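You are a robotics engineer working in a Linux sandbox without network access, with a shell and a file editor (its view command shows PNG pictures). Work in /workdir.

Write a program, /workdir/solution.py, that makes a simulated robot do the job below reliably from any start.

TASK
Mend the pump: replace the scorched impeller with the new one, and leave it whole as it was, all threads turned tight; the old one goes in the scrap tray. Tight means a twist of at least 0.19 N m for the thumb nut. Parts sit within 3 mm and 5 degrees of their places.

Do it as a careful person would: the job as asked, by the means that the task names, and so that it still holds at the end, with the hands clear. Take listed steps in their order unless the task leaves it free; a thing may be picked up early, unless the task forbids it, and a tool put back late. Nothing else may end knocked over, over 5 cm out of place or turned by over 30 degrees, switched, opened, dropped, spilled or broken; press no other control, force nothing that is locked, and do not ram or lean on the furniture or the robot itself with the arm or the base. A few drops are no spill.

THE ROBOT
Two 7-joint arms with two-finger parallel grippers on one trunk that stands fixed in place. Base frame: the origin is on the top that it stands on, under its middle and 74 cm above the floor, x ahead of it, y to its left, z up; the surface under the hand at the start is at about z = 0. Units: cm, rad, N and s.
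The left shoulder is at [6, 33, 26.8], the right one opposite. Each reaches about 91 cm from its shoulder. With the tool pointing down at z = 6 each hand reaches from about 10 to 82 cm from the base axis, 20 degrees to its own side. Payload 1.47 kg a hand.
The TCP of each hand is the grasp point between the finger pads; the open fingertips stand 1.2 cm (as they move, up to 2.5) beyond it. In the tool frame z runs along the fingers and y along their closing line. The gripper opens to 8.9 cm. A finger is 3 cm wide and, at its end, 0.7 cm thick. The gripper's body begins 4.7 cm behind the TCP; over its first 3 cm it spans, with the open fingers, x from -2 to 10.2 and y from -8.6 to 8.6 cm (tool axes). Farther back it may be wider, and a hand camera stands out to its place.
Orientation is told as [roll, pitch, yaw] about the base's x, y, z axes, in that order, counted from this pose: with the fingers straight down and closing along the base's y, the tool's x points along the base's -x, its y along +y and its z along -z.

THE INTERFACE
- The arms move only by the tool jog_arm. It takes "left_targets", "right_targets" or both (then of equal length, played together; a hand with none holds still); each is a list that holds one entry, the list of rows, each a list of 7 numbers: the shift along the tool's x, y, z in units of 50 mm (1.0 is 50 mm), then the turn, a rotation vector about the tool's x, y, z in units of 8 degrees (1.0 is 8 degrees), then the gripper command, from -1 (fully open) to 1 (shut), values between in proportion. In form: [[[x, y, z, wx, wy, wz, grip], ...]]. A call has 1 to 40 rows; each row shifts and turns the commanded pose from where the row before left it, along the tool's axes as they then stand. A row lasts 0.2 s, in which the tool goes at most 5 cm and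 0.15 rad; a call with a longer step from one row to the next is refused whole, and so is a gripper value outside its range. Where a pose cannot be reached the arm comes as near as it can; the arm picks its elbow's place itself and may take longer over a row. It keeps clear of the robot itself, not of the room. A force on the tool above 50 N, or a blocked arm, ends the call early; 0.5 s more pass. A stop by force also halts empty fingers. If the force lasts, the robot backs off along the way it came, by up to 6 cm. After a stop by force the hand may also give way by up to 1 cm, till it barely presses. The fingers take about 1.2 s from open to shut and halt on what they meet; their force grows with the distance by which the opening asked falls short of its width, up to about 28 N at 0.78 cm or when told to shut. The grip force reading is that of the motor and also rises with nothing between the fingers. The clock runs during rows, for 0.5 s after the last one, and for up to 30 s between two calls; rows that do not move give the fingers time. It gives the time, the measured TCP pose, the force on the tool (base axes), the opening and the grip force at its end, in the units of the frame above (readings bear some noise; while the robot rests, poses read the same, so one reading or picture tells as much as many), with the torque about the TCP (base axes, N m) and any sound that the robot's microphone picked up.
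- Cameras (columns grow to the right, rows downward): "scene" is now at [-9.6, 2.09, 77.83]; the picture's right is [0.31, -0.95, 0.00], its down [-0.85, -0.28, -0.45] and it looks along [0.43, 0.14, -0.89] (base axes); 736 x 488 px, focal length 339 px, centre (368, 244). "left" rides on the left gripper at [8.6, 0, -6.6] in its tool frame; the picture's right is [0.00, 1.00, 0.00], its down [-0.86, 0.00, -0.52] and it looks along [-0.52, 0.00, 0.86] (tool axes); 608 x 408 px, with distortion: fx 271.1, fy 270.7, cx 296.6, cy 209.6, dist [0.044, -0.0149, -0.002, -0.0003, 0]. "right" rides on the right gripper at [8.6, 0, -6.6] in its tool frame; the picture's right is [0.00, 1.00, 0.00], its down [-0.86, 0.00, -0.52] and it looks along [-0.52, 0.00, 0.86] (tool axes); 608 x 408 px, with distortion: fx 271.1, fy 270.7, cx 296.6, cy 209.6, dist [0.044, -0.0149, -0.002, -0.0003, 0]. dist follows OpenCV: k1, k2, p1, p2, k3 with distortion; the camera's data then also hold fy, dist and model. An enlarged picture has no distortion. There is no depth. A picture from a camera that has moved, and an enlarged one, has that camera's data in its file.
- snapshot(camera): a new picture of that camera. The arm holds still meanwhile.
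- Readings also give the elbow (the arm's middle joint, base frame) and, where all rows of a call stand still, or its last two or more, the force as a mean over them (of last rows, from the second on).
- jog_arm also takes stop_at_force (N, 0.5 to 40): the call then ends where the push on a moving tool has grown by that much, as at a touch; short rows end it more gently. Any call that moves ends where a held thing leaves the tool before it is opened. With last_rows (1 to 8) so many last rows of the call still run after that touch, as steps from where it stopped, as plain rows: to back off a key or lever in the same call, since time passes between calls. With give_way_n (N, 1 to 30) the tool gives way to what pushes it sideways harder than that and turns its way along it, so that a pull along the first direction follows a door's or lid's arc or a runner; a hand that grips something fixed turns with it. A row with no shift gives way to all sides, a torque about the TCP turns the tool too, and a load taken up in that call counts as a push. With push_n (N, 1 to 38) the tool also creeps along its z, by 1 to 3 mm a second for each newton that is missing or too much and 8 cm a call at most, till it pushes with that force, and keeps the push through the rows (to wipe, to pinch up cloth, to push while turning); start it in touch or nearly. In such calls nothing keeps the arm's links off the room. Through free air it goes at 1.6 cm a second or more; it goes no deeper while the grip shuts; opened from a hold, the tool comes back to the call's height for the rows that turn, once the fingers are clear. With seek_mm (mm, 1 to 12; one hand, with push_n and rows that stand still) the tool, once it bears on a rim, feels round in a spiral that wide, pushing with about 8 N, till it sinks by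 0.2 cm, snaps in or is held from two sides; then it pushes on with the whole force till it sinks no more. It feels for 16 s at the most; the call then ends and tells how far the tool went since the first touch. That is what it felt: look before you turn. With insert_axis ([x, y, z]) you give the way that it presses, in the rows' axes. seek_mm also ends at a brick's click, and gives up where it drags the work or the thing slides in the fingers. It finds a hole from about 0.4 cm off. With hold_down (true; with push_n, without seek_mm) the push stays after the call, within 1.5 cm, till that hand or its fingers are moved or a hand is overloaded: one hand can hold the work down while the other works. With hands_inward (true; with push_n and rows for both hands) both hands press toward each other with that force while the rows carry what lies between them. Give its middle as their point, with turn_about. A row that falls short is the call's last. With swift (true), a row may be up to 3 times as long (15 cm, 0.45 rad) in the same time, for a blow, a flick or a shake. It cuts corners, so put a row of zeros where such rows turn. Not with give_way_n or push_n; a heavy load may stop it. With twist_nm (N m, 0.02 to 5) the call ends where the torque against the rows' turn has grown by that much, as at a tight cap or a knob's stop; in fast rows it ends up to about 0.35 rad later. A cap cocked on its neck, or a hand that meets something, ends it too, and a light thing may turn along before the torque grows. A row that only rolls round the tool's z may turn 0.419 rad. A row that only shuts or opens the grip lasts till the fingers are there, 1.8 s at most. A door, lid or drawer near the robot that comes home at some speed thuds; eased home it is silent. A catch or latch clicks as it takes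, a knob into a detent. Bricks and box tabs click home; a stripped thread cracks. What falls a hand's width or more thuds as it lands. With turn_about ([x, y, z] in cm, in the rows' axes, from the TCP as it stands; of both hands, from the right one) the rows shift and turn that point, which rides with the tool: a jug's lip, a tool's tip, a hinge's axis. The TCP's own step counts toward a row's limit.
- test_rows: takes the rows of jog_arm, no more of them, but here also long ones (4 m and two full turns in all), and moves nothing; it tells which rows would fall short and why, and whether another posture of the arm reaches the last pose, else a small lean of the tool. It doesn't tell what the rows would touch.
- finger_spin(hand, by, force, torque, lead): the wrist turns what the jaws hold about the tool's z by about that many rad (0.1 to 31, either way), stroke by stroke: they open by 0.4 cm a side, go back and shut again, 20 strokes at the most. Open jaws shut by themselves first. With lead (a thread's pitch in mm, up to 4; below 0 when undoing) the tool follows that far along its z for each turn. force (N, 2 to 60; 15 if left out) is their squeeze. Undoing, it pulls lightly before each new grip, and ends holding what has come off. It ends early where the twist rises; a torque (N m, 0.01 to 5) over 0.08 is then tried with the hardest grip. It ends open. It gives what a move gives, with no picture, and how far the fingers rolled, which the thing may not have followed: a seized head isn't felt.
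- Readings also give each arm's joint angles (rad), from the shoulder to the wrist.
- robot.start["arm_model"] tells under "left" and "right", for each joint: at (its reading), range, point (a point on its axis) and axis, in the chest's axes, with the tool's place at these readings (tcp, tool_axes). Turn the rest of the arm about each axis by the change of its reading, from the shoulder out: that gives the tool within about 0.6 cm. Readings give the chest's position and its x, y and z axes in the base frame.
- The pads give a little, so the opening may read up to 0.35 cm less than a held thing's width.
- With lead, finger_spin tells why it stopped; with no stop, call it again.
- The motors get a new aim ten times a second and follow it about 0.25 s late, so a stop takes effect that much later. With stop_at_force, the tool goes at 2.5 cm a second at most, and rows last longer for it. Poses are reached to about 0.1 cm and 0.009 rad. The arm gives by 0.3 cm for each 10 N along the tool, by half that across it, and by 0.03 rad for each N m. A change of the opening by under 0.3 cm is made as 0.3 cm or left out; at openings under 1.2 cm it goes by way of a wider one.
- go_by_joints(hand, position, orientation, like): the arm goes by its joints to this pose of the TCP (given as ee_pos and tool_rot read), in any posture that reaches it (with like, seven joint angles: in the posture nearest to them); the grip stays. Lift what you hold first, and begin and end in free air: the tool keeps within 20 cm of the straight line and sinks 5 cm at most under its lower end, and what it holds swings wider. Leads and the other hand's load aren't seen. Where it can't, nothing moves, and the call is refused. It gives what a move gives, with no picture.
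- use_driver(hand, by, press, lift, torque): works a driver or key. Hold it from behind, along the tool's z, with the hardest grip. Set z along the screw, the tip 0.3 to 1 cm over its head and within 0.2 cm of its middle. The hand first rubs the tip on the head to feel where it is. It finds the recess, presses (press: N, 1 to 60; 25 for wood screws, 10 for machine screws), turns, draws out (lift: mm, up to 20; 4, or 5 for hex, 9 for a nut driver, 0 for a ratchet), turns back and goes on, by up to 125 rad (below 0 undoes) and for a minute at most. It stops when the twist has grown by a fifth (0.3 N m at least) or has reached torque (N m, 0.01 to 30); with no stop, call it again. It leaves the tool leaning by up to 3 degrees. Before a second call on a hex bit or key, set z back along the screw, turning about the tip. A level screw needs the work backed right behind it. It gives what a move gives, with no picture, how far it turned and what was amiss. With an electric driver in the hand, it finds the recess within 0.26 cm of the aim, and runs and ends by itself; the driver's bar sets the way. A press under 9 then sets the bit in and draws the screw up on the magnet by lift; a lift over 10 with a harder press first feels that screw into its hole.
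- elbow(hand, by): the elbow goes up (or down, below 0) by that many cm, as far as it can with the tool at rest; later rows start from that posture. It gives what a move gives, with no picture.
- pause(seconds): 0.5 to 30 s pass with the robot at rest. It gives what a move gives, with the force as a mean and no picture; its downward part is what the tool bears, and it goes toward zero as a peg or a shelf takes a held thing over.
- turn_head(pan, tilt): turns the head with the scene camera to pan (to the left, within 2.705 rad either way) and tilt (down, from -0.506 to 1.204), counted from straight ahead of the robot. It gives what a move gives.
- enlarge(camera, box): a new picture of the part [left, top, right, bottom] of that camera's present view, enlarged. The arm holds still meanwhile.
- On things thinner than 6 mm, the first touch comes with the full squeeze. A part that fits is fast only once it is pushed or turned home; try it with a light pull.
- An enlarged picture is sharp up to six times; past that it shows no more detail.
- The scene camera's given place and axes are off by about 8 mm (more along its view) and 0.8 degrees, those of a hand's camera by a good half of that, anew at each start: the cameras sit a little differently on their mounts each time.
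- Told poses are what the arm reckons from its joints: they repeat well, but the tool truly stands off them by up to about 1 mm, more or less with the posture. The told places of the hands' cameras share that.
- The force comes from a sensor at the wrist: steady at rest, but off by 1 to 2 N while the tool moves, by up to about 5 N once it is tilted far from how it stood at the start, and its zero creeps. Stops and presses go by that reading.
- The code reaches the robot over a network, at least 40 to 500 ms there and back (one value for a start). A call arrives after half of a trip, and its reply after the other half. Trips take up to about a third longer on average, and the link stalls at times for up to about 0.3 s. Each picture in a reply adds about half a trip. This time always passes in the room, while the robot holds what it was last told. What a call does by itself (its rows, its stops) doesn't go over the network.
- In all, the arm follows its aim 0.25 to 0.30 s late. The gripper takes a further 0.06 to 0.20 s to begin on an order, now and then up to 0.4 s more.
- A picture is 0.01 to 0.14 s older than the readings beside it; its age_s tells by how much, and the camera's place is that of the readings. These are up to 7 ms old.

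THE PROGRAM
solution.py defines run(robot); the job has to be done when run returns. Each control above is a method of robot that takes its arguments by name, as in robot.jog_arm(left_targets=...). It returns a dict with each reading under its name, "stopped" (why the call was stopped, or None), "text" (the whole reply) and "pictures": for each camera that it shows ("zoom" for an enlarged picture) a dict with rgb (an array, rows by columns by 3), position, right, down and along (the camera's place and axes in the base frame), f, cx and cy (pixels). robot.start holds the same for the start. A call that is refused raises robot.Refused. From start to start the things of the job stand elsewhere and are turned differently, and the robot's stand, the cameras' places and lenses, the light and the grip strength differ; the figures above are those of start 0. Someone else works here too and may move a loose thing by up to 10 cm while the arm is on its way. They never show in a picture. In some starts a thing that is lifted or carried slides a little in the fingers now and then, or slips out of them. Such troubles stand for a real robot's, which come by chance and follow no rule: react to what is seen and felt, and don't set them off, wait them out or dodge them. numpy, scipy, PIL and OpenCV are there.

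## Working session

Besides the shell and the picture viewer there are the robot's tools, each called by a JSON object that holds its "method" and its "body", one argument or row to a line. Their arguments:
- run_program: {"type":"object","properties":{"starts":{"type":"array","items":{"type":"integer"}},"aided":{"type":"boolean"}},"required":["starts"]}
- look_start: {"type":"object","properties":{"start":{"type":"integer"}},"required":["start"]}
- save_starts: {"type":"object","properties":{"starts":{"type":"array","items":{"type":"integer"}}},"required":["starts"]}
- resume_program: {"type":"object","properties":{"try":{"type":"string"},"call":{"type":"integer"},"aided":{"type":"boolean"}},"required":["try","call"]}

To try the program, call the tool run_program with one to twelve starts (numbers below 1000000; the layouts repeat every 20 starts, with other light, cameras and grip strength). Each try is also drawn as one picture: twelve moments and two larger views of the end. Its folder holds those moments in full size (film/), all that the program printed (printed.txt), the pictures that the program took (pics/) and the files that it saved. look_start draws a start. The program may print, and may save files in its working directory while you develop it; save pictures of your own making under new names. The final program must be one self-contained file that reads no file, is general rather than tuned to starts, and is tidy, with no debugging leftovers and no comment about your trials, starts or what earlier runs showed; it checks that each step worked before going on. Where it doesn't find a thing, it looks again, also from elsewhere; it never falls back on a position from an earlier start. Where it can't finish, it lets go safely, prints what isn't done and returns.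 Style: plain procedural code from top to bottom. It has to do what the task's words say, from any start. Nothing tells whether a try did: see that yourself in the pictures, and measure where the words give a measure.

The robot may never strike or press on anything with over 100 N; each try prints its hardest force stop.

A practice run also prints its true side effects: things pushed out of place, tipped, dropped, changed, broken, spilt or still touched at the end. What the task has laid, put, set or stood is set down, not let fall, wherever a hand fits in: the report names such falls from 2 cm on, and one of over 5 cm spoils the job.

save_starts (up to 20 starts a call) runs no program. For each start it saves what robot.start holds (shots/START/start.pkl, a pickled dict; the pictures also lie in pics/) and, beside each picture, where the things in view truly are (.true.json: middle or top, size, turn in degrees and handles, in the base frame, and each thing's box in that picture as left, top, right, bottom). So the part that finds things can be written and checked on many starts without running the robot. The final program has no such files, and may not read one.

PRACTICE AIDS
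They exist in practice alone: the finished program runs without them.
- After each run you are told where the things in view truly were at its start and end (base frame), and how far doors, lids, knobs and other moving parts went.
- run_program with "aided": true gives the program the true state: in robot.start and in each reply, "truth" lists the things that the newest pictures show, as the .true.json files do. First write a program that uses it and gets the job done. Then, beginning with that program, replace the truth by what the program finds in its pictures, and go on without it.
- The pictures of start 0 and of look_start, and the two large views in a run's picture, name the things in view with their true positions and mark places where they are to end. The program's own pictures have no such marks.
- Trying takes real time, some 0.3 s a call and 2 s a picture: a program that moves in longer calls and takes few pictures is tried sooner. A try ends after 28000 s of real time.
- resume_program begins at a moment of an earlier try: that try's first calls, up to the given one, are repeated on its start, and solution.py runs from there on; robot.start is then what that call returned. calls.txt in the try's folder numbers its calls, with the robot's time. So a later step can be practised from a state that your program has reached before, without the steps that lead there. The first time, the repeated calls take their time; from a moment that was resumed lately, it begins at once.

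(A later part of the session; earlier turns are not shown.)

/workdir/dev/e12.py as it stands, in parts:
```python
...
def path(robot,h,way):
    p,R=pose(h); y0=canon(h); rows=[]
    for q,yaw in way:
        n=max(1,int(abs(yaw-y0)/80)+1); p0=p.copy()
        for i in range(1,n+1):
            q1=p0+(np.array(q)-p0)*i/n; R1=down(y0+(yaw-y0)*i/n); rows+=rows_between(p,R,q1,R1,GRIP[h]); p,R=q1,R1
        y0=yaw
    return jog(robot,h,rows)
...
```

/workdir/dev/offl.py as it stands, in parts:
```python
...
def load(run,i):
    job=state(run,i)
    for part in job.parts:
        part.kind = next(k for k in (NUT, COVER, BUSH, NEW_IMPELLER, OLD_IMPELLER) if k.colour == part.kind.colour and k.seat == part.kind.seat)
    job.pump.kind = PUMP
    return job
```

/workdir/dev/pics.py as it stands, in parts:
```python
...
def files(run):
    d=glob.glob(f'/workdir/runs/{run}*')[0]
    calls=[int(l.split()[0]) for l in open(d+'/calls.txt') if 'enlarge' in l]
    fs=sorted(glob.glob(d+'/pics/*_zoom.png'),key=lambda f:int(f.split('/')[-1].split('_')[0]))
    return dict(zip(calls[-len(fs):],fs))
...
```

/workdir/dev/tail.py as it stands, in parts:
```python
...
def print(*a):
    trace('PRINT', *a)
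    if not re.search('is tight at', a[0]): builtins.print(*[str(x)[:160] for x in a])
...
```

{"method": "run_program", "body": {
  "starts": [800,801,802,803,804,805,806,807,808,819]
}}

```text
start 800: the program ran to its end; ended at 1053 s after 574 calls; force stops 0; side effects: none; picture: runs/057_start800/film.png
truly, at the start (base frame, cm): new impeller middle [24.5, 10.9, 1.8], turned -118.0 degrees; pump cover middle [19.6, 2.6, 11.4], turned -90.0 degrees; thumb nut middle [23.7, 3.0, 11.3], turned -90.0 degrees; thumb nut middle [16.3, 7.7, 11.3], turned -90.0 degrees; thumb nut middle [15.5, -1.3, 11.3], turned -90.0 degrees; scrap top [25.6, 27.4, 0.4], turned -99.0 degrees; pump leaflet middle [51.0, 6.3, 13.3], turned -81.0 degrees; copper elbow middle [36.5, 50.0, 1.4], turned 130.0 degrees; masking tape middle [56.0, 42.0, 1.3], turned -65.0 degrees
truly, at the end (base frame, cm): pump cover middle [19.6, 2.6, 11.4], turned -90.0 degrees; thumb nut middle [23.7, 3.0, 11.3], turned -147.0 degrees; thumb nut middle [16.3, 7.7, 11.3], turned -135.0 degrees; thumb nut middle [15.5, -1.3, 11.3], turned -27.0 degrees; scorched impeller middle [26.1, 27.2, 2.2], turned -74.0 degrees; scrap top [25.6, 27.4, 0.4], turned -99.0 degrees; tool box lid middle [55.4, -46.0, 16.7], turned to -0.0 degrees (shut 0.0, open 105.0); tool box middle [55.5, -46.0, 6.2], turned -88.0 degrees
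truly, parts that move: tool box lid turns from 0 (shut) to 105 (open) degrees: -0 at the start, -0 to -0 on the way, -0 at the end
The first thumb nut is tight at 0.34 N m.
The second thumb nut is tight at 0.38 N m.
The third thumb nut is tight at 0.29 N m.
The pump is mended and the old impeller lies in the scrap tray.

start 801: the program ran to its end; ended at 1039 s after 572 calls; force stops 0; side effects: none; picture: runs/057_start801/film.png
truly, at the start (base frame, cm): new impeller middle [15.2, 11.1, 1.8], turned 125.0 degrees; thrust bush middle [23.5, 8.0, 10.8], turned -90.0 degrees; pump cover middle [24.6, 7.5, 11.4], turned -90.0 degrees; thumb nut middle [28.7, 8.0, 11.3], turned -90.0 degrees; thumb nut middle [21.3, 12.7, 11.3], turned -90.0 degrees; thumb nut middle [20.5, 3.7, 11.3], turned -90.0 degrees; scorched impeller middle [23.5, 8.0, 8.4], turned -90.0 degrees; scrap top [32.5, 25.7, 0.4], turned 125.0 degrees; copper elbow middle [41.5, 55.0, 1.4], turned 130.0 degrees; pump leaflet middle [62.5, 5.7, 13.3], turned -89.0 degrees
truly, at the end (base frame, cm): pump cover middle [24.6, 7.6, 11.4], turned -89.0 degrees; thumb nut middle [28.7, 8.0, 11.3], turned 179.0 degrees; thumb nut middle [21.3, 12.7, 11.3], turned -93.0 degrees; thumb nut middle [20.5, 3.7, 11.3], turned -133.0 degrees; scorched impeller middle [32.9, 25.3, 2.2], turned -31.0 degrees; scrap top [32.5, 25.7, 0.4], turned 125.0 degrees; tool box lid middle [60.4, -41.0, 16.7], turned to -0.0 degrees (shut 0.0, open 105.0); tool box middle [60.5, -41.0, 6.2], turned -88.0 degrees
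truly, parts that move: tool box lid turns from 0 (shut) to 105 (open) degrees: -0 at the start, -0 to -0 on the way, -0 at the end
The cover has slipped out of the hand.
The first thumb nut is tight at 0.36 N m.
The second thumb nut is tight at 0.28 N m.
The third thumb nut is tight at 0.36 N m.
The pump is mended and the old impeller lies in the scrap tray.

start 802: the program ran to its end; ended at 894 s after 539 calls; force stops 0; side effects: none; picture: runs/057_start802/film.png
truly, at the start (base frame, cm): new impeller middle [18.8, -7.3, 1.8], turned -146.0 degrees; pump cover middle [29.6, 7.5, 11.4], turned -90.0 degrees; thumb nut middle [33.7, 8.0, 11.3], turned -90.0 degrees; thumb nut middle [26.3, 12.7, 11.3], turned -90.0 degrees; thumb nut middle [25.5, 3.7, 11.3], turned -90.0 degrees; scrap top [29.0, 26.5, 0.4], turned -86.0 degrees; pump leaflet middle [63.7, 11.9, 13.3], turned -94.0 degrees; scrap tray middle [29.0, 26.5, 1.3], turned -86.0 degrees; copper elbow middle [46.5, 55.0, 1.4], turned 130.0 degrees
truly, at the end (base frame, cm): pump cover middle [29.5, 7.6, 11.4], turned -90.0 degrees; thumb nut middle [33.7, 8.0, 11.3], turned -162.0 degrees; thumb nut middle [26.3, 12.7, 11.3], turned -142.0 degrees; thumb nut middle [25.5, 3.7, 11.3], turned -179.0 degrees; scorched impeller middle [29.0, 26.0, 2.2], turned -98.0 degrees; scrap top [29.0, 26.5, 0.4], turned -86.0 degrees; tool box lid middle [65.4, -41.0, 16.7], turned to -0.0 degrees (shut 0.0, open 105.0)
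truly, parts that move: tool box lid turns from 0 (shut) to 105 (open) degrees: -0 at the start, -0 to -0 on the way, -0 at the end
The first thumb nut is tight at 0.34 N m.
The second thumb nut is tight at 0.37 N m.
The third thumb nut is tight at 0.32 N m.
The pump is mended and the old impeller lies in the scrap tray.

start 803: the program ran to its end; ended at 954 s after 596 calls; force stops 0; side effects: none; picture: runs/057_start803/film.png
truly, at the start (base frame, cm): new impeller middle [12.8, -3.8, 1.8], turned -109.0 degrees; thrust bush middle [28.5, 8.0, 10.8], turned -90.0 degrees; pump cover middle [29.6, 7.5, 11.4], turned -90.0 degrees; thumb nut middle [33.7, 8.0, 11.3], turned -90.0 degrees; thumb nut middle [26.3, 12.7, 11.3], turned -90.0 degrees; thumb nut middle [25.5, 3.7, 11.3], turned -90.0 degrees; scorched impeller middle [28.5, 8.0, 8.4], turned -90.0 degrees; scrap top [20.8, 33.6, 0.4], turned -105.0 degrees; pump leaflet middle [54.4, 4.0, 13.3], turned -95.0 degrees; scrap tray middle [20.8, 33.6, 1.3], turned -105.0 degrees; copper elbow middle [46.5, 55.0, 1.4], turned 130.0 degrees
truly, at the end (base frame, cm): pump cover middle [29.6, 7.6, 11.4], turned -90.0 degrees; thumb nut middle [33.7, 8.0, 11.3], turned -141.0 degrees; thumb nut middle [26.3, 12.7, 11.3], turned 41.0 degrees; thumb nut middle [25.5, 3.7, 11.3], turned -176.0 degrees; scorched impeller middle [20.9, 33.3, 2.2], turned 92.0 degrees; scrap top [20.8, 33.6, 0.4], turned -105.0 degrees; tool box lid middle [65.4, -41.0, 16.7], turned to -0.0 degrees (shut 0.0, open 105.0)
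truly, parts that move: tool box lid turns from 0 (shut) to 105 (open) degrees: -0 at the start, -0 to -0 on the way, -0 at the end
The second thumb nut has slipped out of the hand.
The first thumb nut is tight at 0.32 N m.
The second thumb nut is tight at 0.28 N m.
The third thumb nut is tight at 0.31 N m.
The pump is mended and the old impeller lies in the scrap tray.

start 804: the program ran to its end; ended at 1505 s after 936 calls; force stops 0; side effects: none; picture: runs/057_start804/film.png
truly, at the start (base frame, cm): new impeller middle [23.8, 3.8, 1.8], turned 110.0 degrees; thrust bush middle [23.5, 23.0, 10.8], turned -90.0 degrees; pump cover middle [24.6, 22.5, 11.4], turned -90.0 degrees; thumb nut middle [28.7, 23.0, 11.3], turned -90.0 degrees; thumb nut middle [21.3, 27.7, 11.3], turned -90.0 degrees; thumb nut middle [20.5, 18.7, 11.3], turned -90.0 degrees; pump leaflet middle [48.8, 25.9, 13.3], turned -84.0 degrees; scrap tray middle [22.1, 46.8, 1.3], turned -115.0 degrees; tool box lid middle [60.4, -26.0, 16.7], turned to -0.0 degrees (shut 0.0, open 105.0)
truly, at the end (base frame, cm): 
truly, parts that move: tool box lid turns from 0 (shut) to 105 (open) degrees: -0 at the start, -0 to -0 on the way, -0 at the end
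The second thumb nut has slipped out of the hand.
The thrust bush has slipped out of the hand.
The first thumb nut is tight at 0.29 N m.
The second thumb nut is tight at 0.38 N m.
The third thumb nut is tight at 0.28 N m.
The pump is mended and the old impeller lies in the scrap tray.

start 805: the program ran to its end; ended at 1491 s after 745 calls; force stops 0; side effects: none; picture: runs/057_start805/film.png
truly, at the start (base frame, cm): new impeller middle [35.5, -6.3, 1.8], turned -60.0 degrees; thrust bush middle [23.5, 23.0, 10.8], turned -90.0 degrees; pump cover middle [24.6, 22.5, 11.4], turned -90.0 degrees; thumb nut middle [28.7, 23.0, 11.3], turned -90.0 degrees; thumb nut middle [21.3, 27.7, 11.3], turned -90.0 degrees; thumb nut middle [20.5, 18.7, 11.3], turned -90.0 degrees; copper elbow middle [41.5, 70.0, 1.4], turned 130.0 degrees; pump leaflet middle [55.1, 19.9, 13.3], turned -104.0 degrees; scrap tray middle [21.6, 48.6, 1.3], turned -108.0 degrees; masking tape middle [61.0, 62.0, 1.3], turned -65.0 degrees
truly, at the end (base frame, cm): pump cover middle [24.6, 22.6, 11.4], turned -91.0 degrees; thumb nut middle [28.7, 23.0, 11.3], turned -155.0 degrees; thumb nut middle [21.3, 27.7, 11.3], turned 34.0 degrees; thumb nut middle [20.5, 18.7, 11.3], turned 61.0 degrees; scorched impeller middle [21.0, 48.9, 2.2], turned 42.0 degrees; scrap top [21.6, 48.6, 0.4], turned -108.0 degrees; tool box lid middle [60.4, -26.0, 16.7], turned to -0.0 degrees (shut 0.0, open 105.0); chiller plate middle [30.5, -31.4, 1.5], turned 0.0 degrees; tool box middle [60.5, -26.0, 6.2], turned -88.0 degrees; chiller plate middle [30.5, -39.6, 1.5], turned 0.0 degrees
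truly, parts that move: tool box lid turns from 0 (shut) to 105 (open) degrees: -0 at the start, -0 to -0 on the way, -0 at the end
The first thumb nut is tight at 0.32 N m.
The second thumb nut is tight at 0.41 N m.
The third thumb nut is tight at 0.28 N m.
The pump is mended and the old impeller lies in the scrap tray.

start 806: the program ran to its end; ended at 978 s after 588 calls; force stops 0; side effects: none; picture: runs/057_start806/film.png
truly, at the start (base frame, cm): new impeller middle [16.3, -11.7, 1.8], turned -115.0 degrees; pump cover middle [24.6, 2.5, 11.4], turned -90.0 degrees; thumb nut middle [28.7, 3.0, 11.3], turned -90.0 degrees; thumb nut middle [21.3, 7.7, 11.3], turned -90.0 degrees; thumb nut middle [20.5, -1.3, 11.3], turned -90.0 degrees; scrap top [19.0, 17.6, 0.4], turned -8.0 degrees; pump leaflet middle [55.3, 5.9, 13.3], turned -107.0 degrees; scrap tray middle [19.0, 17.6, 1.3], turned -8.0 degrees; copper elbow middle [41.5, 50.0, 1.4], turned 130.0 degrees; masking tape middle [61.0, 42.0, 1.3], turned -65.0 degrees; tool box lid middle [60.4, -46.0, 16.7], turned to -0.0 degrees (shut 0.0, open 105.0)
truly, at the end (base frame, cm): pump cover middle [24.6, 2.6, 11.4], turned -90.0 degrees; thumb nut middle [28.7, 3.0, 11.3], turned -154.0 degrees; thumb nut middle [21.3, 7.7, 11.3], turned -71.0 degrees; thumb nut middle [20.5, -1.3, 11.3], turned 69.0 degrees; scorched impeller middle [19.2, 17.6, 2.2], turned -34.0 degrees; scrap top [19.0, 17.6, 0.4], turned -8.0 degrees; tool box lid middle [60.4, -46.0, 16.7], turned to -0.0 degrees (shut 0.0, open 105.0)
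truly, parts that move: tool box lid turns from 0 (shut) to 105 (open) degrees: -0 at the start, -0 to -0 on the way, -0 at the end
The second thumb nut has slipped out of the hand.
The first thumb nut is tight at 0.34 N m.
The second thumb nut is tight at 0.34 N m.
The third thumb nut is tight at 0.34 N m.
The pump is mended and the old impeller lies in the scrap tray.

start 807: the program ran to its end; ended at 1147 s after 577 calls; force stops 0; side effects: none; picture: runs/057_start807/film.png
truly, at the start (base frame, cm): new impeller middle [21.8, -9.5, 1.8], turned 154.0 degrees; pump cover middle [19.6, 2.6, 11.4], turned -90.0 degrees; thumb nut middle [23.7, 3.0, 11.3], turned -90.0 degrees; thumb nut middle [16.3, 7.7, 11.3], turned -90.0 degrees; thumb nut middle [15.5, -1.3, 11.3], turned -90.0 degrees; scrap top [31.3, 30.8, 0.4], turned -83.0 degrees; pump leaflet middle [54.1, 1.3, 13.3], turned -91.0 degrees; scrap tray middle [31.3, 30.8, 1.3], turned -83.0 degrees; tool box lid middle [55.4, -46.0, 16.7], turned to -0.0 degrees (shut 0.0, open 105.0); copper elbow middle [36.5, 50.0, 1.4], turned 130.0 degrees
truly, at the end (base frame, cm): new impeller middle [18.5, 3.0, 8.4], turned 170.0 degrees; pump cover middle [19.5, 2.6, 11.4], turned -90.0 degrees; thumb nut middle [23.7, 3.0, 11.3], turned -156.0 degrees; thumb nut middle [16.3, 7.7, 11.3], turned 34.0 degrees; thumb nut middle [15.5, -1.3, 11.3], turned -23.0 degrees; scorched impeller middle [31.3, 30.6, 2.2], turned -62.0 degrees; scrap top [31.3, 30.8, 0.4], turned -83.0 degrees; tool box lid middle [55.4, -46.0, 16.7], turned to -0.0 degrees (shut 0.0, open 105.0); tool box middle [55.5, -46.0, 6.2], turned -88.0 degrees
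truly, parts that move: tool box lid turns from 0 (shut) to 105 (open) degrees: -0 at the start, -0 to -0 on the way, -0 at the end
The first thumb nut is tight at 0.35 N m.
The second thumb nut is tight at 0.33 N m.
The third thumb nut is tight at 0.30 N m.
The pump is mended and the old impeller lies in the scrap tray.

start 808: the program ran to its end; ended at 1075 s after 598 calls; force stops 0; side effects: none; picture: runs/057_start808/film.png
truly, at the start (base frame, cm): new impeller middle [22.1, -0.4, 1.8], turned 117.0 degrees; pump cover middle [24.6, 12.5, 11.4], turned -90.0 degrees; thumb nut middle [28.7, 13.0, 11.3], turned -90.0 degrees; thumb nut middle [21.3, 17.7, 11.3], turned -90.0 degrees; thumb nut middle [20.5, 8.7, 11.3], turned -90.0 degrees; scrap top [28.7, 29.5, 0.4], turned -159.0 degrees; copper elbow middle [41.5, 60.0, 1.4], turned 130.0 degrees; masking tape middle [61.0, 52.0, 1.3], turned -65.0 degrees; pump leaflet middle [52.9, 16.9, 13.3], turned -104.0 degrees; scrap tray middle [28.7, 29.5, 1.3], turned -159.0 degrees
truly, at the end (base frame, cm): pump cover middle [24.5, 12.6, 11.4], turned -90.0 degrees; thumb nut middle [28.7, 13.0, 11.3], turned -170.0 degrees; thumb nut middle [21.3, 17.7, 11.3], turned 4.0 degrees; thumb nut middle [20.5, 8.7, 11.3], turned -149.0 degrees; scorched impeller middle [29.0, 29.2, 2.2], turned -164.0 degrees; scrap top [28.7, 29.5, 0.4], turned -159.0 degrees; tool box lid middle [60.4, -36.0, 16.7], turned to -0.0 degrees (shut 0.0, open 105.0); tool box middle [60.5, -36.0, 6.2], turned -88.0 degrees; chiller plate middle [30.5, -41.4, 1.5], turned 0.0 degrees
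truly, parts that move: tool box lid turns from 0 (shut) to 105 (open) degrees: -0 at the start, -0 to -0 on the way, -0 at the end
The first thumb nut is tight at 0.31 N m.
The second thumb nut is tight at 0.29 N m.
The third thumb nut is tight at 0.34 N m.
The pump is mended and the old impeller lies in the scrap tray.

start 819: the program ran to its end; ended at 1316 s after 780 calls; force stops 0; side effects: none; picture: runs/057_start819/film.png
truly, at the start (base frame, cm): new impeller middle [34.2, -6.7, 1.8], turned 83.0 degrees; thrust bush middle [28.5, 18.0, 10.8], turned -90.0 degrees; pump cover middle [29.6, 17.6, 11.4], turned -90.0 degrees; thumb nut middle [33.7, 18.0, 11.3], turned -90.0 degrees; thumb nut middle [26.3, 22.7, 11.3], turned -90.0 degrees; thumb nut middle [25.5, 13.7, 11.3], turned -90.0 degrees; scrap top [27.8, 47.6, 0.4], turned -103.0 degrees; pump leaflet middle [53.0, 14.8, 13.3], turned -95.0 degrees; scrap tray middle [27.8, 47.6, 1.3], turned -103.0 degrees
truly, at the end (base frame, cm): new impeller middle [28.5, 18.0, 8.4], turned 107.0 degrees; thrust bush middle [28.5, 18.0, 10.8], turned -76.0 degrees; pump cover middle [29.6, 17.6, 11.4], turned -91.0 degrees; thumb nut middle [33.7, 18.0, 11.3], turned 6.0 degrees; thumb nut middle [26.3, 22.7, 11.3], turned 109.0 degrees; thumb nut middle [25.5, 13.7, 11.3], turned 40.0 degrees; scorched impeller middle [27.7, 46.9, 2.2], turned 107.0 degrees; scrap top [27.8, 47.6, 0.4], turned -103.0 degrees; tool box lid middle [65.4, -31.0, 16.7], turned to -0.0 degrees (shut 0.0, open 105.0); chiller plate middle [35.5, -36.4, 1.5], turned 0.0 degrees; chiller plate middle [35.5, -44.6, 1.5], turned 0.0 degrees
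truly, parts that move: tool box lid turns from 0 (shut) to 105 (open) degrees: -0 at the start, -0 to -0 on the way, -0 at the end
The first thumb nut is tight at 0.31 N m.
The second thumb nut is tight at 0.32 N m.
The third thumb nut is tight at 0.29 N m.
The pump is mended and the old impeller lies in the scrap tray.
```

View /workdir/runs/057_start804/film.png

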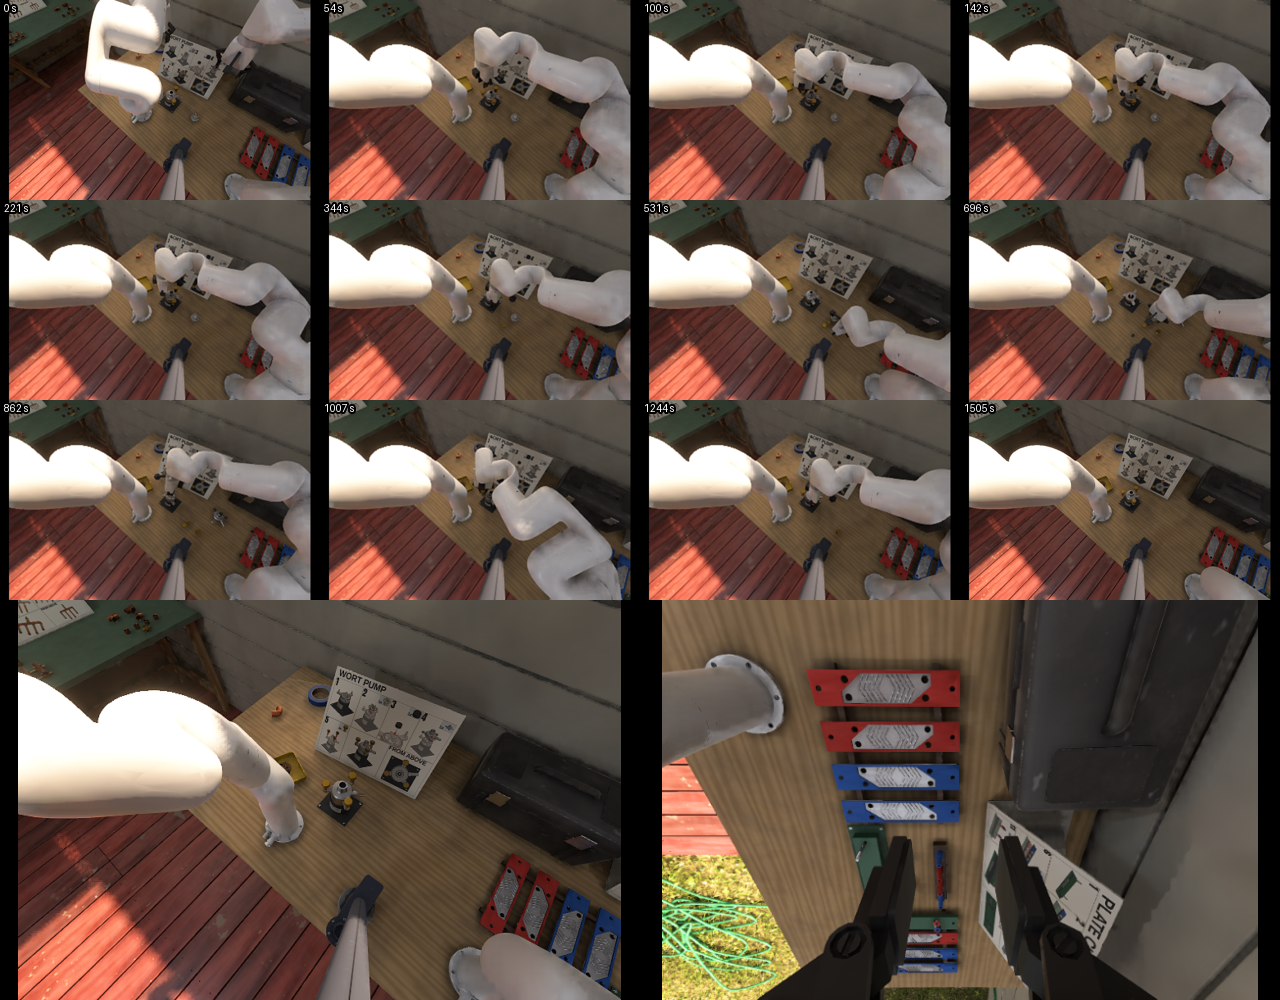

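```bash
cd /workdir; md5sum solution.py dev/final_v57.py; tail -8 runs/057_start804/calls.txt | cut -c1-150; ls runs/057_start804/film | tail -4
```

```text
9c033cc9e2d96cf9abf9325c33197f6d  solution.py
9c033cc9e2d96cf9abf9325c33197f6d  dev/final_v57.py
929 1489.8 s jog_arm
930 1490.9 s jog_arm
931 1492.0 s jog_arm
932 1493.0 s jog_arm
933 1494.3 s jog_arm
934 1495.5 s jog_arm
935 1501.2 s jog_arm
936 1504.7 s go_by_joints
08_862s.png
09_1007s.png
10_1244s.png
11_1505s.png
```

```bash
cd /workdir; python - <<'E'
import sys,json,cv2,numpy as np
sys.path.insert(0,'dev'); from pics import files
F=files('057_start804')
T={int(l.split()[0]):float(l.split()[1]) for l in open('runs/057_start804/calls.txt') if l.split() and l.split()[0].isdigit()}
ks=[k for k in F if 740<T[k]<1010]
ims=[]
for k in ks:
    im=cv2.resize(cv2.imread(F[k]),(228,153),interpolation=cv2.INTER_AREA); cv2.putText(im,f'{k} {T[k]:.0f}s',(3,12),0,0.45,(0,255,255),1); ims.append(im)
while len(ims)%6: ims.append(ims[0]*0)
cv2.imwrite('/tmp/a.png',np.vstack([np.hstack(ims[i:i+6]) for i in range(0,len(ims),6)])); print(len(ks))
E
```

```text
29
```

View /tmp/a.png

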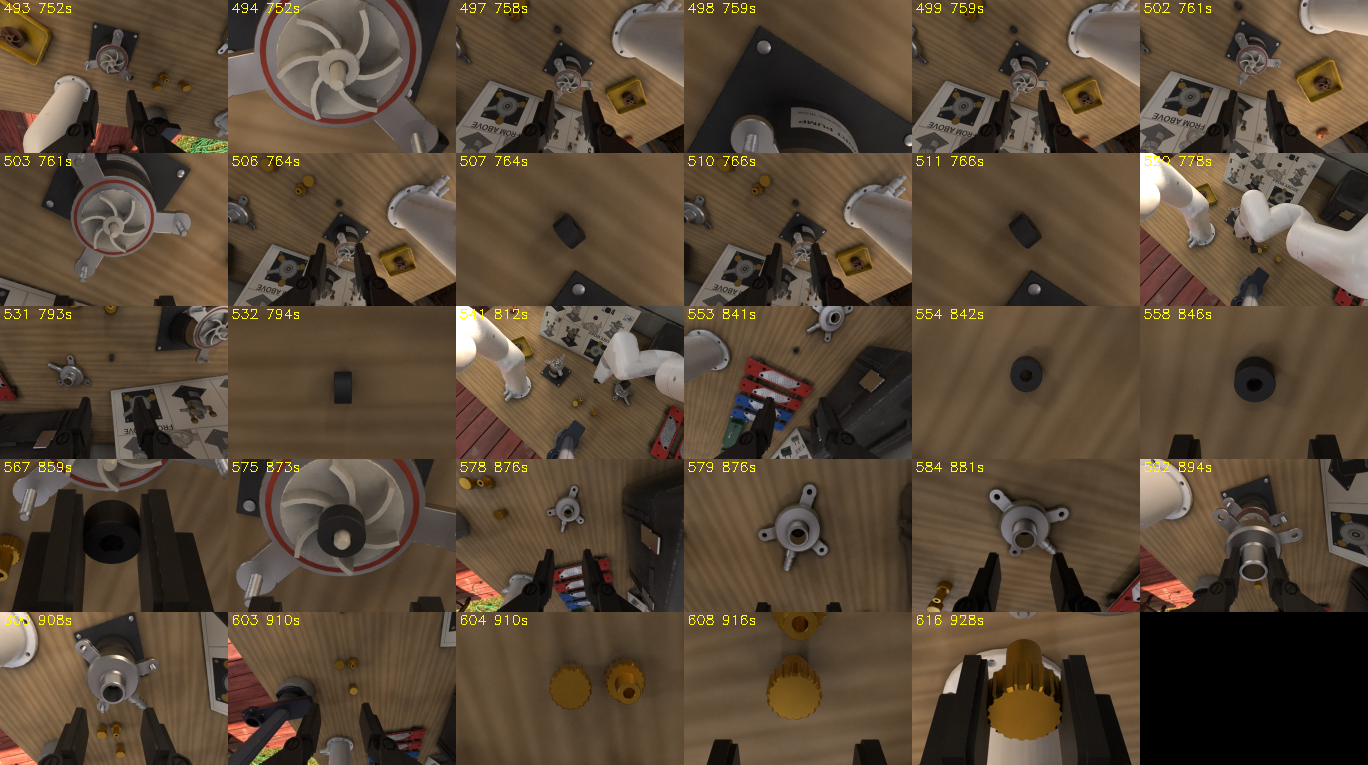

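{"method": "run_program", "body": {
  "starts": [809,810,811,812,813,814,815,816,817,818]
}}

```text
start 809: the program ran to its end; ended at 1100 s after 661 calls; force stops 0; side effects: none; picture: runs/058_start809/film.png
truly, at the start (base frame, cm): new impeller middle [36.7, -4.7, 1.8], turned 89.0 degrees; thrust bush middle [28.5, 8.0, 10.8], turned -90.0 degrees; pump cover middle [29.6, 7.5, 11.4], turned -90.0 degrees; thumb nut middle [33.7, 8.0, 11.3], turned -90.0 degrees; thumb nut middle [26.3, 12.7, 11.3], turned -90.0 degrees; thumb nut middle [25.5, 3.7, 11.3], turned -90.0 degrees; scorched impeller middle [28.5, 8.0, 8.4], turned -90.0 degrees; scrap top [33.3, 43.9, 0.4], turned -96.0 degrees; scrap tray middle [33.3, 43.9, 1.3], turned -96.0 degrees; pump leaflet middle [54.1, 12.3, 13.3], turned -91.0 degrees; copper elbow middle [46.5, 55.0, 1.4], turned 130.0 degrees; masking tape middle [66.0, 47.0, 1.3], turned -65.0 degrees
truly, at the end (base frame, cm): pump cover middle [29.5, 7.5, 11.4], turned -90.0 degrees; thumb nut middle [33.7, 8.0, 11.3], turned -115.0 degrees; thumb nut middle [26.3, 12.7, 11.3], turned -76.0 degrees; thumb nut middle [25.5, 3.7, 11.3], turned -138.0 degrees; scorched impeller middle [33.2, 43.6, 2.2], turned -140.0 degrees; scrap top [33.3, 43.9, 0.4], turned -96.0 degrees; tool box lid middle [65.4, -41.0, 16.7], turned to -0.0 degrees (shut 0.0, open 105.0)
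truly, parts that move: tool box lid turns from 0 (shut) to 105 (open) degrees: -0 at the start, -0 to -0 on the way, -0 at the end
The first thumb nut is tight at 0.30 N m.
The second thumb nut is tight at 0.37 N m.
The third thumb nut is tight at 0.36 N m.
The pump is mended and the old impeller lies in the scrap tray.

start 810: the program ran to its end; ended at 1263 s after 622 calls; force stops 0; side effects: none; picture: runs/058_start810/film.png
truly, at the start (base frame, cm): new impeller middle [21.2, 1.6, 1.8], turned -164.0 degrees; pump cover middle [24.6, 12.5, 11.4], turned -90.0 degrees; thumb nut middle [28.7, 13.0, 11.3], turned -90.0 degrees; thumb nut middle [21.3, 17.7, 11.3], turned -90.0 degrees; thumb nut middle [20.5, 8.7, 11.3], turned -90.0 degrees; scrap top [25.1, 47.3, 0.4], turned -125.0 degrees; pump leaflet middle [49.1, 11.1, 13.3], turned -101.0 degrees; copper elbow middle [41.5, 60.0, 1.4], turned 130.0 degrees; scrap tray middle [25.1, 47.3, 1.3], turned -125.0 degrees; masking tape middle [61.0, 52.0, 1.3], turned -65.0 degrees; tool box lid middle [60.4, -36.0, 16.7], turned to -0.0 degrees (shut 0.0, open 105.0)
truly, at the end (base frame, cm): pump cover middle [24.6, 12.5, 11.4], turned -90.0 degrees; thumb nut middle [28.7, 13.0, 11.3], turned -131.0 degrees; thumb nut middle [21.3, 17.7, 11.3], turned -58.0 degrees; thumb nut middle [20.5, 8.7, 11.3], turned 22.0 degrees; scorched impeller middle [24.9, 47.4, 2.2], turned -99.0 degrees; scrap top [25.1, 47.3, 0.4], turned -125.0 degrees; tool box lid middle [60.4, -36.0, 16.7], turned to -0.0 degrees (shut 0.0, open 105.0); tool box middle [60.5, -36.0, 6.2], turned -88.0 degrees; chiller plate middle [30.5, -41.4, 1.5], turned 0.0 degrees
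truly, parts that move: tool box lid turns from 0 (shut) to 105 (open) degrees: -0 at the start, -0 to -0 on the way, -0 at the end
The first thumb nut is tight at 0.36 N m.
The second thumb nut is tight at 0.38 N m.
The third thumb nut is tight at 0.39 N m.
The pump is mended and the old impeller lies in the scrap tray.

start 811: the program ran to its end; ended at 1233 s after 672 calls; force stops 0; side effects: none; picture: runs/058_start811/film.png
truly, at the start (base frame, cm): new impeller middle [33.7, 2.8, 1.8], turned 134.0 degrees; pump cover middle [19.6, 7.6, 11.4], turned -90.0 degrees; thumb nut middle [23.7, 8.0, 11.3], turned -90.0 degrees; thumb nut middle [16.3, 12.7, 11.3], turned -90.0 degrees; thumb nut middle [15.5, 3.7, 11.3], turned -90.0 degrees; scrap top [29.7, 38.4, 0.4], turned -88.0 degrees; pump leaflet middle [51.9, 12.0, 13.3], turned -91.0 degrees; scrap tray middle [29.7, 38.4, 1.3], turned -88.0 degrees; copper elbow middle [36.5, 55.0, 1.4], turned 130.0 degrees
truly, at the end (base frame, cm): new impeller middle [18.5, 8.0, 8.4], turned 152.0 degrees; pump cover middle [19.6, 7.5, 11.4], turned -90.0 degrees; thumb nut middle [23.7, 8.0, 11.3], turned -149.0 degrees; thumb nut middle [16.3, 12.7, 11.3], turned -99.0 degrees; thumb nut middle [15.5, 3.7, 11.3], turned 1.0 degrees; scorched impeller middle [28.5, 37.7, 2.2], turned -163.0 degrees; scrap top [29.7, 38.4, 0.4], turned -88.0 degrees; tool box lid middle [55.4, -41.0, 16.7], turned to -0.0 degrees (shut 0.0, open 105.0); tool box middle [55.5, -41.0, 6.2], turned -88.0 degrees
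truly, parts that move: tool box lid turns from 0 (shut) to 105 (open) degrees: -0 at the start, -0 to -0 on the way, -0 at the end
The second thumb nut has slipped out of the hand.
The first thumb nut is tight at 0.35 N m.
The second thumb nut is tight at 0.28 N m.
The third thumb nut is tight at 0.34 N m.
The pump is mended and the old impeller lies in the scrap tray.

start 812: the program ran to its end; ended at 1388 s after 667 calls; force stops 0; side effects: none; picture: runs/058_start812/film.png
truly, at the start (base frame, cm): new impeller middle [38.8, 0.7, 1.8], turned 75.0 degrees; thrust bush middle [28.5, 18.0, 10.8], turned -90.0 degrees; pump cover middle [29.6, 17.5, 11.4], turned -90.0 degrees; thumb nut middle [33.7, 18.0, 11.3], turned -90.0 degrees; thumb nut middle [26.3, 22.7, 11.3], turned -90.0 degrees; thumb nut middle [25.5, 13.7, 11.3], turned -90.0 degrees; scrap top [20.5, 49.8, 0.4], turned -117.0 degrees; pump leaflet middle [61.6, 21.2, 13.3], turned -92.0 degrees; scrap tray middle [20.5, 49.8, 1.3], turned -117.0 degrees; copper elbow middle [46.5, 65.0, 1.4], turned 130.0 degrees
truly, at the end (base frame, cm): new impeller middle [28.5, 18.0, 8.4], turned 95.0 degrees; pump cover middle [29.6, 17.6, 11.4], turned -91.0 degrees; thumb nut middle [33.7, 18.0, 11.3], turned 148.0 degrees; thumb nut middle [26.3, 22.7, 11.3], turned -155.0 degrees; thumb nut middle [25.5, 13.7, 11.3], turned 57.0 degrees; scorched impeller middle [20.3, 48.3, 2.2], turned 83.0 degrees; scrap top [20.6, 49.7, 0.4], turned -117.0 degrees; tool box lid middle [65.4, -31.0, 16.7], turned to -0.0 degrees (shut 0.0, open 105.0); chiller plate middle [35.5, -36.4, 1.5], turned 0.0 degrees; chiller plate middle [35.5, -44.6, 1.5], turned 0.0 degrees
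truly, parts that move: tool box lid turns from 0 (shut) to 105 (open) degrees: -0 at the start, -0 to -0 on the way, -0 at the end
The second thumb nut has slipped out of the hand.
The old impeller has slipped out of the hand.
The old impeller has slipped out of the hand.
The first thumb nut is tight at 0.36 N m.
The second thumb nut is tight at 0.38 N m.
The third thumb nut is tight at 0.31 N m.
The pump is mended and the old impeller lies in the scrap tray.

start 813: the program ran to its end; ended at 1181 s after 576 calls; force stops 0; side effects: none; picture: runs/058_start813/film.png
truly, at the start (base frame, cm): new impeller middle [3.3, 10.2, 1.8], turned -73.0 degrees; pump cover middle [19.6, 7.6, 11.4], turned -90.0 degrees; thumb nut middle [23.7, 8.0, 11.3], turned -90.0 degrees; thumb nut middle [16.3, 12.7, 11.3], turned -90.0 degrees; thumb nut middle [15.5, 3.7, 11.3], turned -90.0 degrees; scrap top [26.2, 37.8, 0.4], turned -65.0 degrees; pump leaflet middle [53.7, 10.0, 13.3], turned -79.0 degrees; copper elbow middle [36.5, 55.0, 1.4], turned 130.0 degrees; scrap tray middle [26.2, 37.8, 1.3], turned -65.0 degrees; masking tape middle [56.0, 47.0, 1.3], turned -65.0 degrees
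truly, at the end (base frame, cm): pump cover middle [19.6, 7.6, 11.4], turned -90.0 degrees; thumb nut middle [23.7, 8.0, 11.3], turned -59.0 degrees; thumb nut middle [16.3, 12.7, 11.3], turned -139.0 degrees; thumb nut middle [15.5, 3.7, 11.3], turned -105.0 degrees; scorched impeller middle [25.1, 36.0, 2.2], turned -89.0 degrees; scrap top [26.2, 37.8, 0.4], turned -65.0 degrees; tool box lid middle [55.4, -41.0, 16.7], turned to -0.0 degrees (shut 0.0, open 105.0); tool box middle [55.5, -41.0, 6.2], turned -88.0 degrees
truly, parts that move: tool box lid turns from 0 (shut) to 105 (open) degrees: -0 at the start, -0 to -0 on the way, -0 at the end
The first thumb nut is tight at 0.32 N m.
The second thumb nut is tight at 0.28 N m.
The third thumb nut is tight at 0.37 N m.
The pump is mended and the old impeller lies in the scrap tray.

start 814: the program ran to its end; ended at 1193 s after 560 calls; force stops 0; side effects: none; picture: runs/058_start814/film.png
truly, at the start (base frame, cm): new impeller middle [31.9, -9.5, 1.8], turned -111.0 degrees; thrust bush middle [28.5, 3.0, 10.8], turned -90.0 degrees; pump cover middle [29.6, 2.5, 11.4], turned -90.0 degrees; thumb nut middle [33.7, 3.0, 11.3], turned -90.0 degrees; thumb nut middle [26.3, 7.7, 11.3], turned -90.0 degrees; thumb nut middle [25.5, -1.3, 11.3], turned -90.0 degrees; scrap top [37.7, 17.9, 0.4], turned 132.0 degrees; pump leaflet middle [65.5, 3.8, 13.3], turned -87.0 degrees; scrap tray middle [37.7, 17.9, 1.3], turned 132.0 degrees
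truly, at the end (base frame, cm): new impeller middle [28.5, 3.0, 8.4], turned -96.0 degrees; thrust bush middle [28.5, 3.0, 10.8], turned 134.0 degrees; pump cover middle [29.5, 2.6, 11.4], turned -90.0 degrees; thumb nut middle [33.7, 3.0, 11.3], turned 162.0 degrees; thumb nut middle [26.3, 7.7, 11.3], turned -64.0 degrees; thumb nut middle [25.5, -1.3, 11.3], turned 45.0 degrees; scorched impeller middle [37.8, 17.4, 2.2], turned -90.0 degrees; scrap top [37.7, 17.9, 0.4], turned 132.0 degrees; tool box lid middle [65.4, -46.0, 16.7], turned to -0.0 degrees (shut 0.0, open 105.0)
truly, parts that move: tool box lid turns from 0 (shut) to 105 (open) degrees: -0 at the start, -0 to -0 on the way, -0 at the end
The first thumb nut is tight at 0.29 N m.
The second thumb nut is tight at 0.31 N m.
The third thumb nut is tight at 0.34 N m.
The pump is mended and the old impeller lies in the scrap tray.

start 815: the program ran to its end; ended at 1371 s after 752 calls; force stops 0; side effects: none; picture: runs/058_start815/film.png
truly, at the start (base frame, cm): new impeller middle [18.6, 1.8, 1.8], turned -59.0 degrees; thrust bush middle [28.5, 13.0, 10.8], turned -90.0 degrees; pump cover middle [29.6, 12.6, 11.4], turned -90.0 degrees; thumb nut middle [33.7, 13.0, 11.3], turned -90.0 degrees; thumb nut middle [26.3, 17.7, 11.3], turned -90.0 degrees; thumb nut middle [25.5, 8.7, 11.3], turned -90.0 degrees; scorched impeller middle [28.5, 13.0, 8.4], turned -90.0 degrees; pump leaflet middle [57.2, 14.8, 13.3], turned -79.0 degrees; copper elbow middle [46.5, 60.0, 1.4], turned 130.0 degrees; scrap tray middle [23.4, 42.6, 1.3], turned -76.0 degrees; masking tape middle [66.0, 52.0, 1.3], turned -65.0 degrees
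truly, at the end (base frame, cm): pump cover middle [29.6, 12.5, 11.4], turned -90.0 degrees; thumb nut middle [33.7, 13.0, 11.3], turned -163.0 degrees; thumb nut middle [26.3, 17.7, 11.3], turned 24.0 degrees; thumb nut middle [25.5, 8.7, 11.3], turned 27.0 degrees; scorched impeller middle [22.5, 41.0, 2.2], turned -105.0 degrees; scrap top [23.4, 42.6, 0.4], turned -76.0 degrees; tool box lid middle [65.4, -36.0, 16.7], turned to -0.0 degrees (shut 0.0, open 105.0); chiller plate middle [35.5, -41.4, 1.5], turned 0.0 degrees
truly, parts that move: tool box lid turns from 0 (shut) to 105 (open) degrees: -0 at the start, -0 to -0 on the way, -0 at the end
The cover has slipped out of the hand.
The second thumb nut has slipped out of the hand.
The first thumb nut is tight at 0.30 N m.
The second thumb nut is tight at 0.35 N m.
The third thumb nut is tight at 0.36 N m.
The pump is mended and the old impeller lies in the scrap tray.

start 816: the program ran to its end; ended at 979 s after 566 calls; force stops 0; side effects: none; picture: runs/058_start816/film.png
truly, at the start (base frame, cm): new impeller middle [21.8, -5.7, 1.8], turned 55.0 degrees; thrust bush middle [28.5, 8.0, 10.8], turned -90.0 degrees; pump cover middle [29.6, 7.5, 11.4], turned -90.0 degrees; thumb nut middle [33.7, 8.0, 11.3], turned -90.0 degrees; thumb nut middle [26.3, 12.7, 11.3], turned -90.0 degrees; thumb nut middle [25.5, 3.7, 11.3], turned -90.0 degrees; scorched impeller middle [28.5, 8.0, 8.4], turned -90.0 degrees; scrap top [26.5, 43.9, 0.4], turned -96.0 degrees; pump leaflet middle [62.3, 8.5, 13.3], turned -76.0 degrees; scrap tray middle [26.5, 43.9, 1.3], turned -96.0 degrees; copper elbow middle [46.5, 55.0, 1.4], turned 130.0 degrees
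truly, at the end (base frame, cm): pump cover middle [29.7, 7.5, 11.4], turned -90.0 degrees; thumb nut middle [33.7, 8.0, 11.3], turned 179.0 degrees; thumb nut middle [26.3, 12.7, 11.3], turned -26.0 degrees; thumb nut middle [25.5, 3.7, 11.3], turned -135.0 degrees; scorched impeller middle [27.1, 42.7, 2.2], turned 161.0 degrees; scrap top [26.5, 43.9, 0.4], turned -96.0 degrees; tool box lid middle [65.4, -41.0, 16.7], turned to -0.0 degrees (shut 0.0, open 105.0)
truly, parts that move: tool box lid turns from 0 (shut) to 105 (open) degrees: -0 at the start, -0 to -0 on the way, -0 at the end
The first thumb nut is tight at 0.29 N m.
The second thumb nut is tight at 0.31 N m.
The third thumb nut is tight at 0.30 N m.
The pump is mended and the old impeller lies in the scrap tray.

start 817: the program ran to its end; ended at 990 s after 592 calls; force stops 0; side effects: none; picture: runs/058_start817/film.png
truly, at the start (base frame, cm): new impeller middle [34.4, 1.0, 1.8], turned 7.0 degrees; pump cover middle [24.6, 12.5, 11.4], turned -90.0 degrees; thumb nut middle [28.7, 13.0, 11.3], turned -90.0 degrees; thumb nut middle [21.3, 17.7, 11.3], turned -90.0 degrees; thumb nut middle [20.5, 8.7, 11.3], turned -90.0 degrees; pump leaflet middle [58.8, 9.5, 13.3], turned -91.0 degrees; copper elbow middle [41.5, 60.0, 1.4], turned 130.0 degrees; masking tape middle [61.0, 52.0, 1.3], turned -65.0 degrees; scrap tray middle [24.1, 48.3, 1.3], turned -121.0 degrees
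truly, at the end (base frame, cm): pump cover middle [24.5, 12.5, 11.4], turned -90.0 degrees; thumb nut middle [28.7, 13.0, 11.3], turned 111.0 degrees; thumb nut middle [21.3, 17.7, 11.3], turned -113.0 degrees; thumb nut middle [20.5, 8.7, 11.3], turned -109.0 degrees; scorched impeller middle [23.7, 48.2, 2.2], turned -66.0 degrees; scrap top [24.1, 48.3, 0.4], turned -121.0 degrees; tool box lid middle [60.4, -36.0, 16.7], turned to -0.0 degrees (shut 0.0, open 105.0); tool box middle [60.5, -36.0, 6.2], turned -88.0 degrees; chiller plate middle [30.5, -41.4, 1.5], turned 0.0 degrees
truly, parts that move: tool box lid turns from 0 (shut) to 105 (open) degrees: -0 at the start, -0 to -0 on the way, -0 at the end
The first thumb nut is tight at 0.38 N m.
The second thumb nut is tight at 0.36 N m.
The third thumb nut is tight at 0.40 N m.
The pump is mended and the old impeller lies in the scrap tray.

start 818: the program ran to its end; ended at 1124 s after 661 calls; force stops 0; side effects: none; picture: runs/058_start818/film.png
truly, at the start (base frame, cm): new impeller middle [20.4, 34.0, 1.8], turned -36.0 degrees; thrust bush middle [28.5, 18.0, 10.8], turned -90.0 degrees; pump cover middle [29.6, 17.5, 11.4], turned -90.0 degrees; thumb nut middle [33.7, 18.0, 11.3], turned -90.0 degrees; thumb nut middle [26.3, 22.7, 11.3], turned -90.0 degrees; thumb nut middle [25.5, 13.7, 11.3], turned -90.0 degrees; pump leaflet middle [57.4, 14.3, 13.3], turned -95.0 degrees; copper elbow middle [46.5, 65.0, 1.4], turned 130.0 degrees; scrap tray middle [20.6, 52.5, 1.3], turned -78.0 degrees
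truly, at the end (base frame, cm): pump cover middle [29.5, 17.6, 11.4], turned -90.0 degrees; thumb nut middle [33.7, 18.0, 11.3], turned -153.0 degrees; thumb nut middle [26.3, 22.7, 11.3], turned -89.0 degrees; thumb nut middle [25.5, 13.7, 11.3], turned -154.0 degrees; tool box lid middle [65.4, -31.0, 16.7], turned to -0.0 degrees (shut 0.0, open 105.0); chiller plate middle [35.5, -36.4, 1.5], turned 0.0 degrees; chiller plate middle [35.5, -44.6, 1.5], turned 0.0 degrees
truly, parts that move: tool box lid turns from 0 (shut) to 105 (open) degrees: -0 at the start, -0 to -0 on the way, -0 at the end
The first thumb nut is tight at 0.29 N m.
The second thumb nut is tight at 0.32 N m.
The third thumb nut is tight at 0.30 N m.
The pump is mended and the old impeller lies in the scrap tray.
```

```bash
cd /workdir; python - <<'E'
import sys,json,glob,cv2,numpy as np
ims=[]
def pics(d): return sorted(glob.glob(d+'/pics/*_zoom.png'),key=lambda f:int(f.split('/')[-1].split('_')[0]))
def add(f,t):
    im=cv2.resize(cv2.imread(f),(228,153),interpolation=cv2.INTER_AREA); cv2.putText(im,t,(3,14),0,0.5,(0,255,255),1); ims.append(im)
for d in sorted(glob.glob('runs/05[78]_start*'),key=lambda d:d[-3:]):
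    for f in pics(d)[::-1]:
        if json.load(open(f[:-4]+'.json'))['f']<700: continue
        b,g,r=cv2.split(cv2.imread(f).astype(float)+3)
        if ((r/g>1.9)&(g/b<1.45)&(r>60)).mean()>0.012: add(f,d[-3:]); break
    else: print('none',d)
n=0
for f in pics('runs/058_start818')[::-1]:
    j=json.load(open(f[:-4]+'.json'))
    if j['position'][1]>38 and j['position'][2]<45: add(f,'818 tray'); n+=1
    if n==2: break
while len(ims)%6: ims.append(ims[0]*0)
cv2.imwrite('/tmp/a.png',np.vstack([np.hstack(ims[i:i+6]) for i in range(0,len(ims),6)]))
E
grep -c slipped runs/05[78]*/printed.txt | grep -v ":0"; cat runs/05[78]*/printed.txt | grep -c slipped; cat runs/05[78]*/printed.txt | grep "tight at" | awk '{print $(NF-2)}' | sort | sed -n '1p;$p'; md5sum solution.py dev/final_v57.py
```

```text
runs/057_start801/printed.txt:1
runs/057_start803/printed.txt:1
runs/057_start804/printed.txt:2
runs/057_start806/printed.txt:1
runs/058_start811/printed.txt:1
runs/058_start812/printed.txt:3
runs/058_start815/printed.txt:2
11
0.28
0.41
9c033cc9e2d96cf9abf9325c33197f6d  solution.py
9c033cc9e2d96cf9abf9325c33197f6d  dev/final_v57.py
```

View /tmp/a.png

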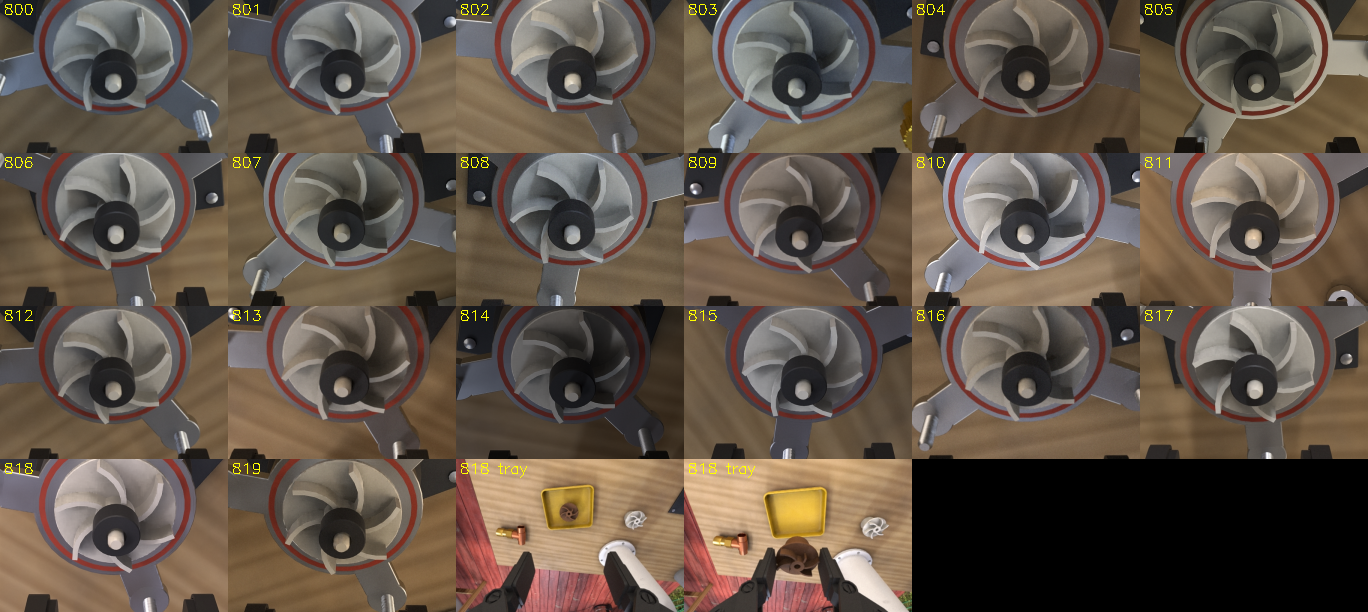

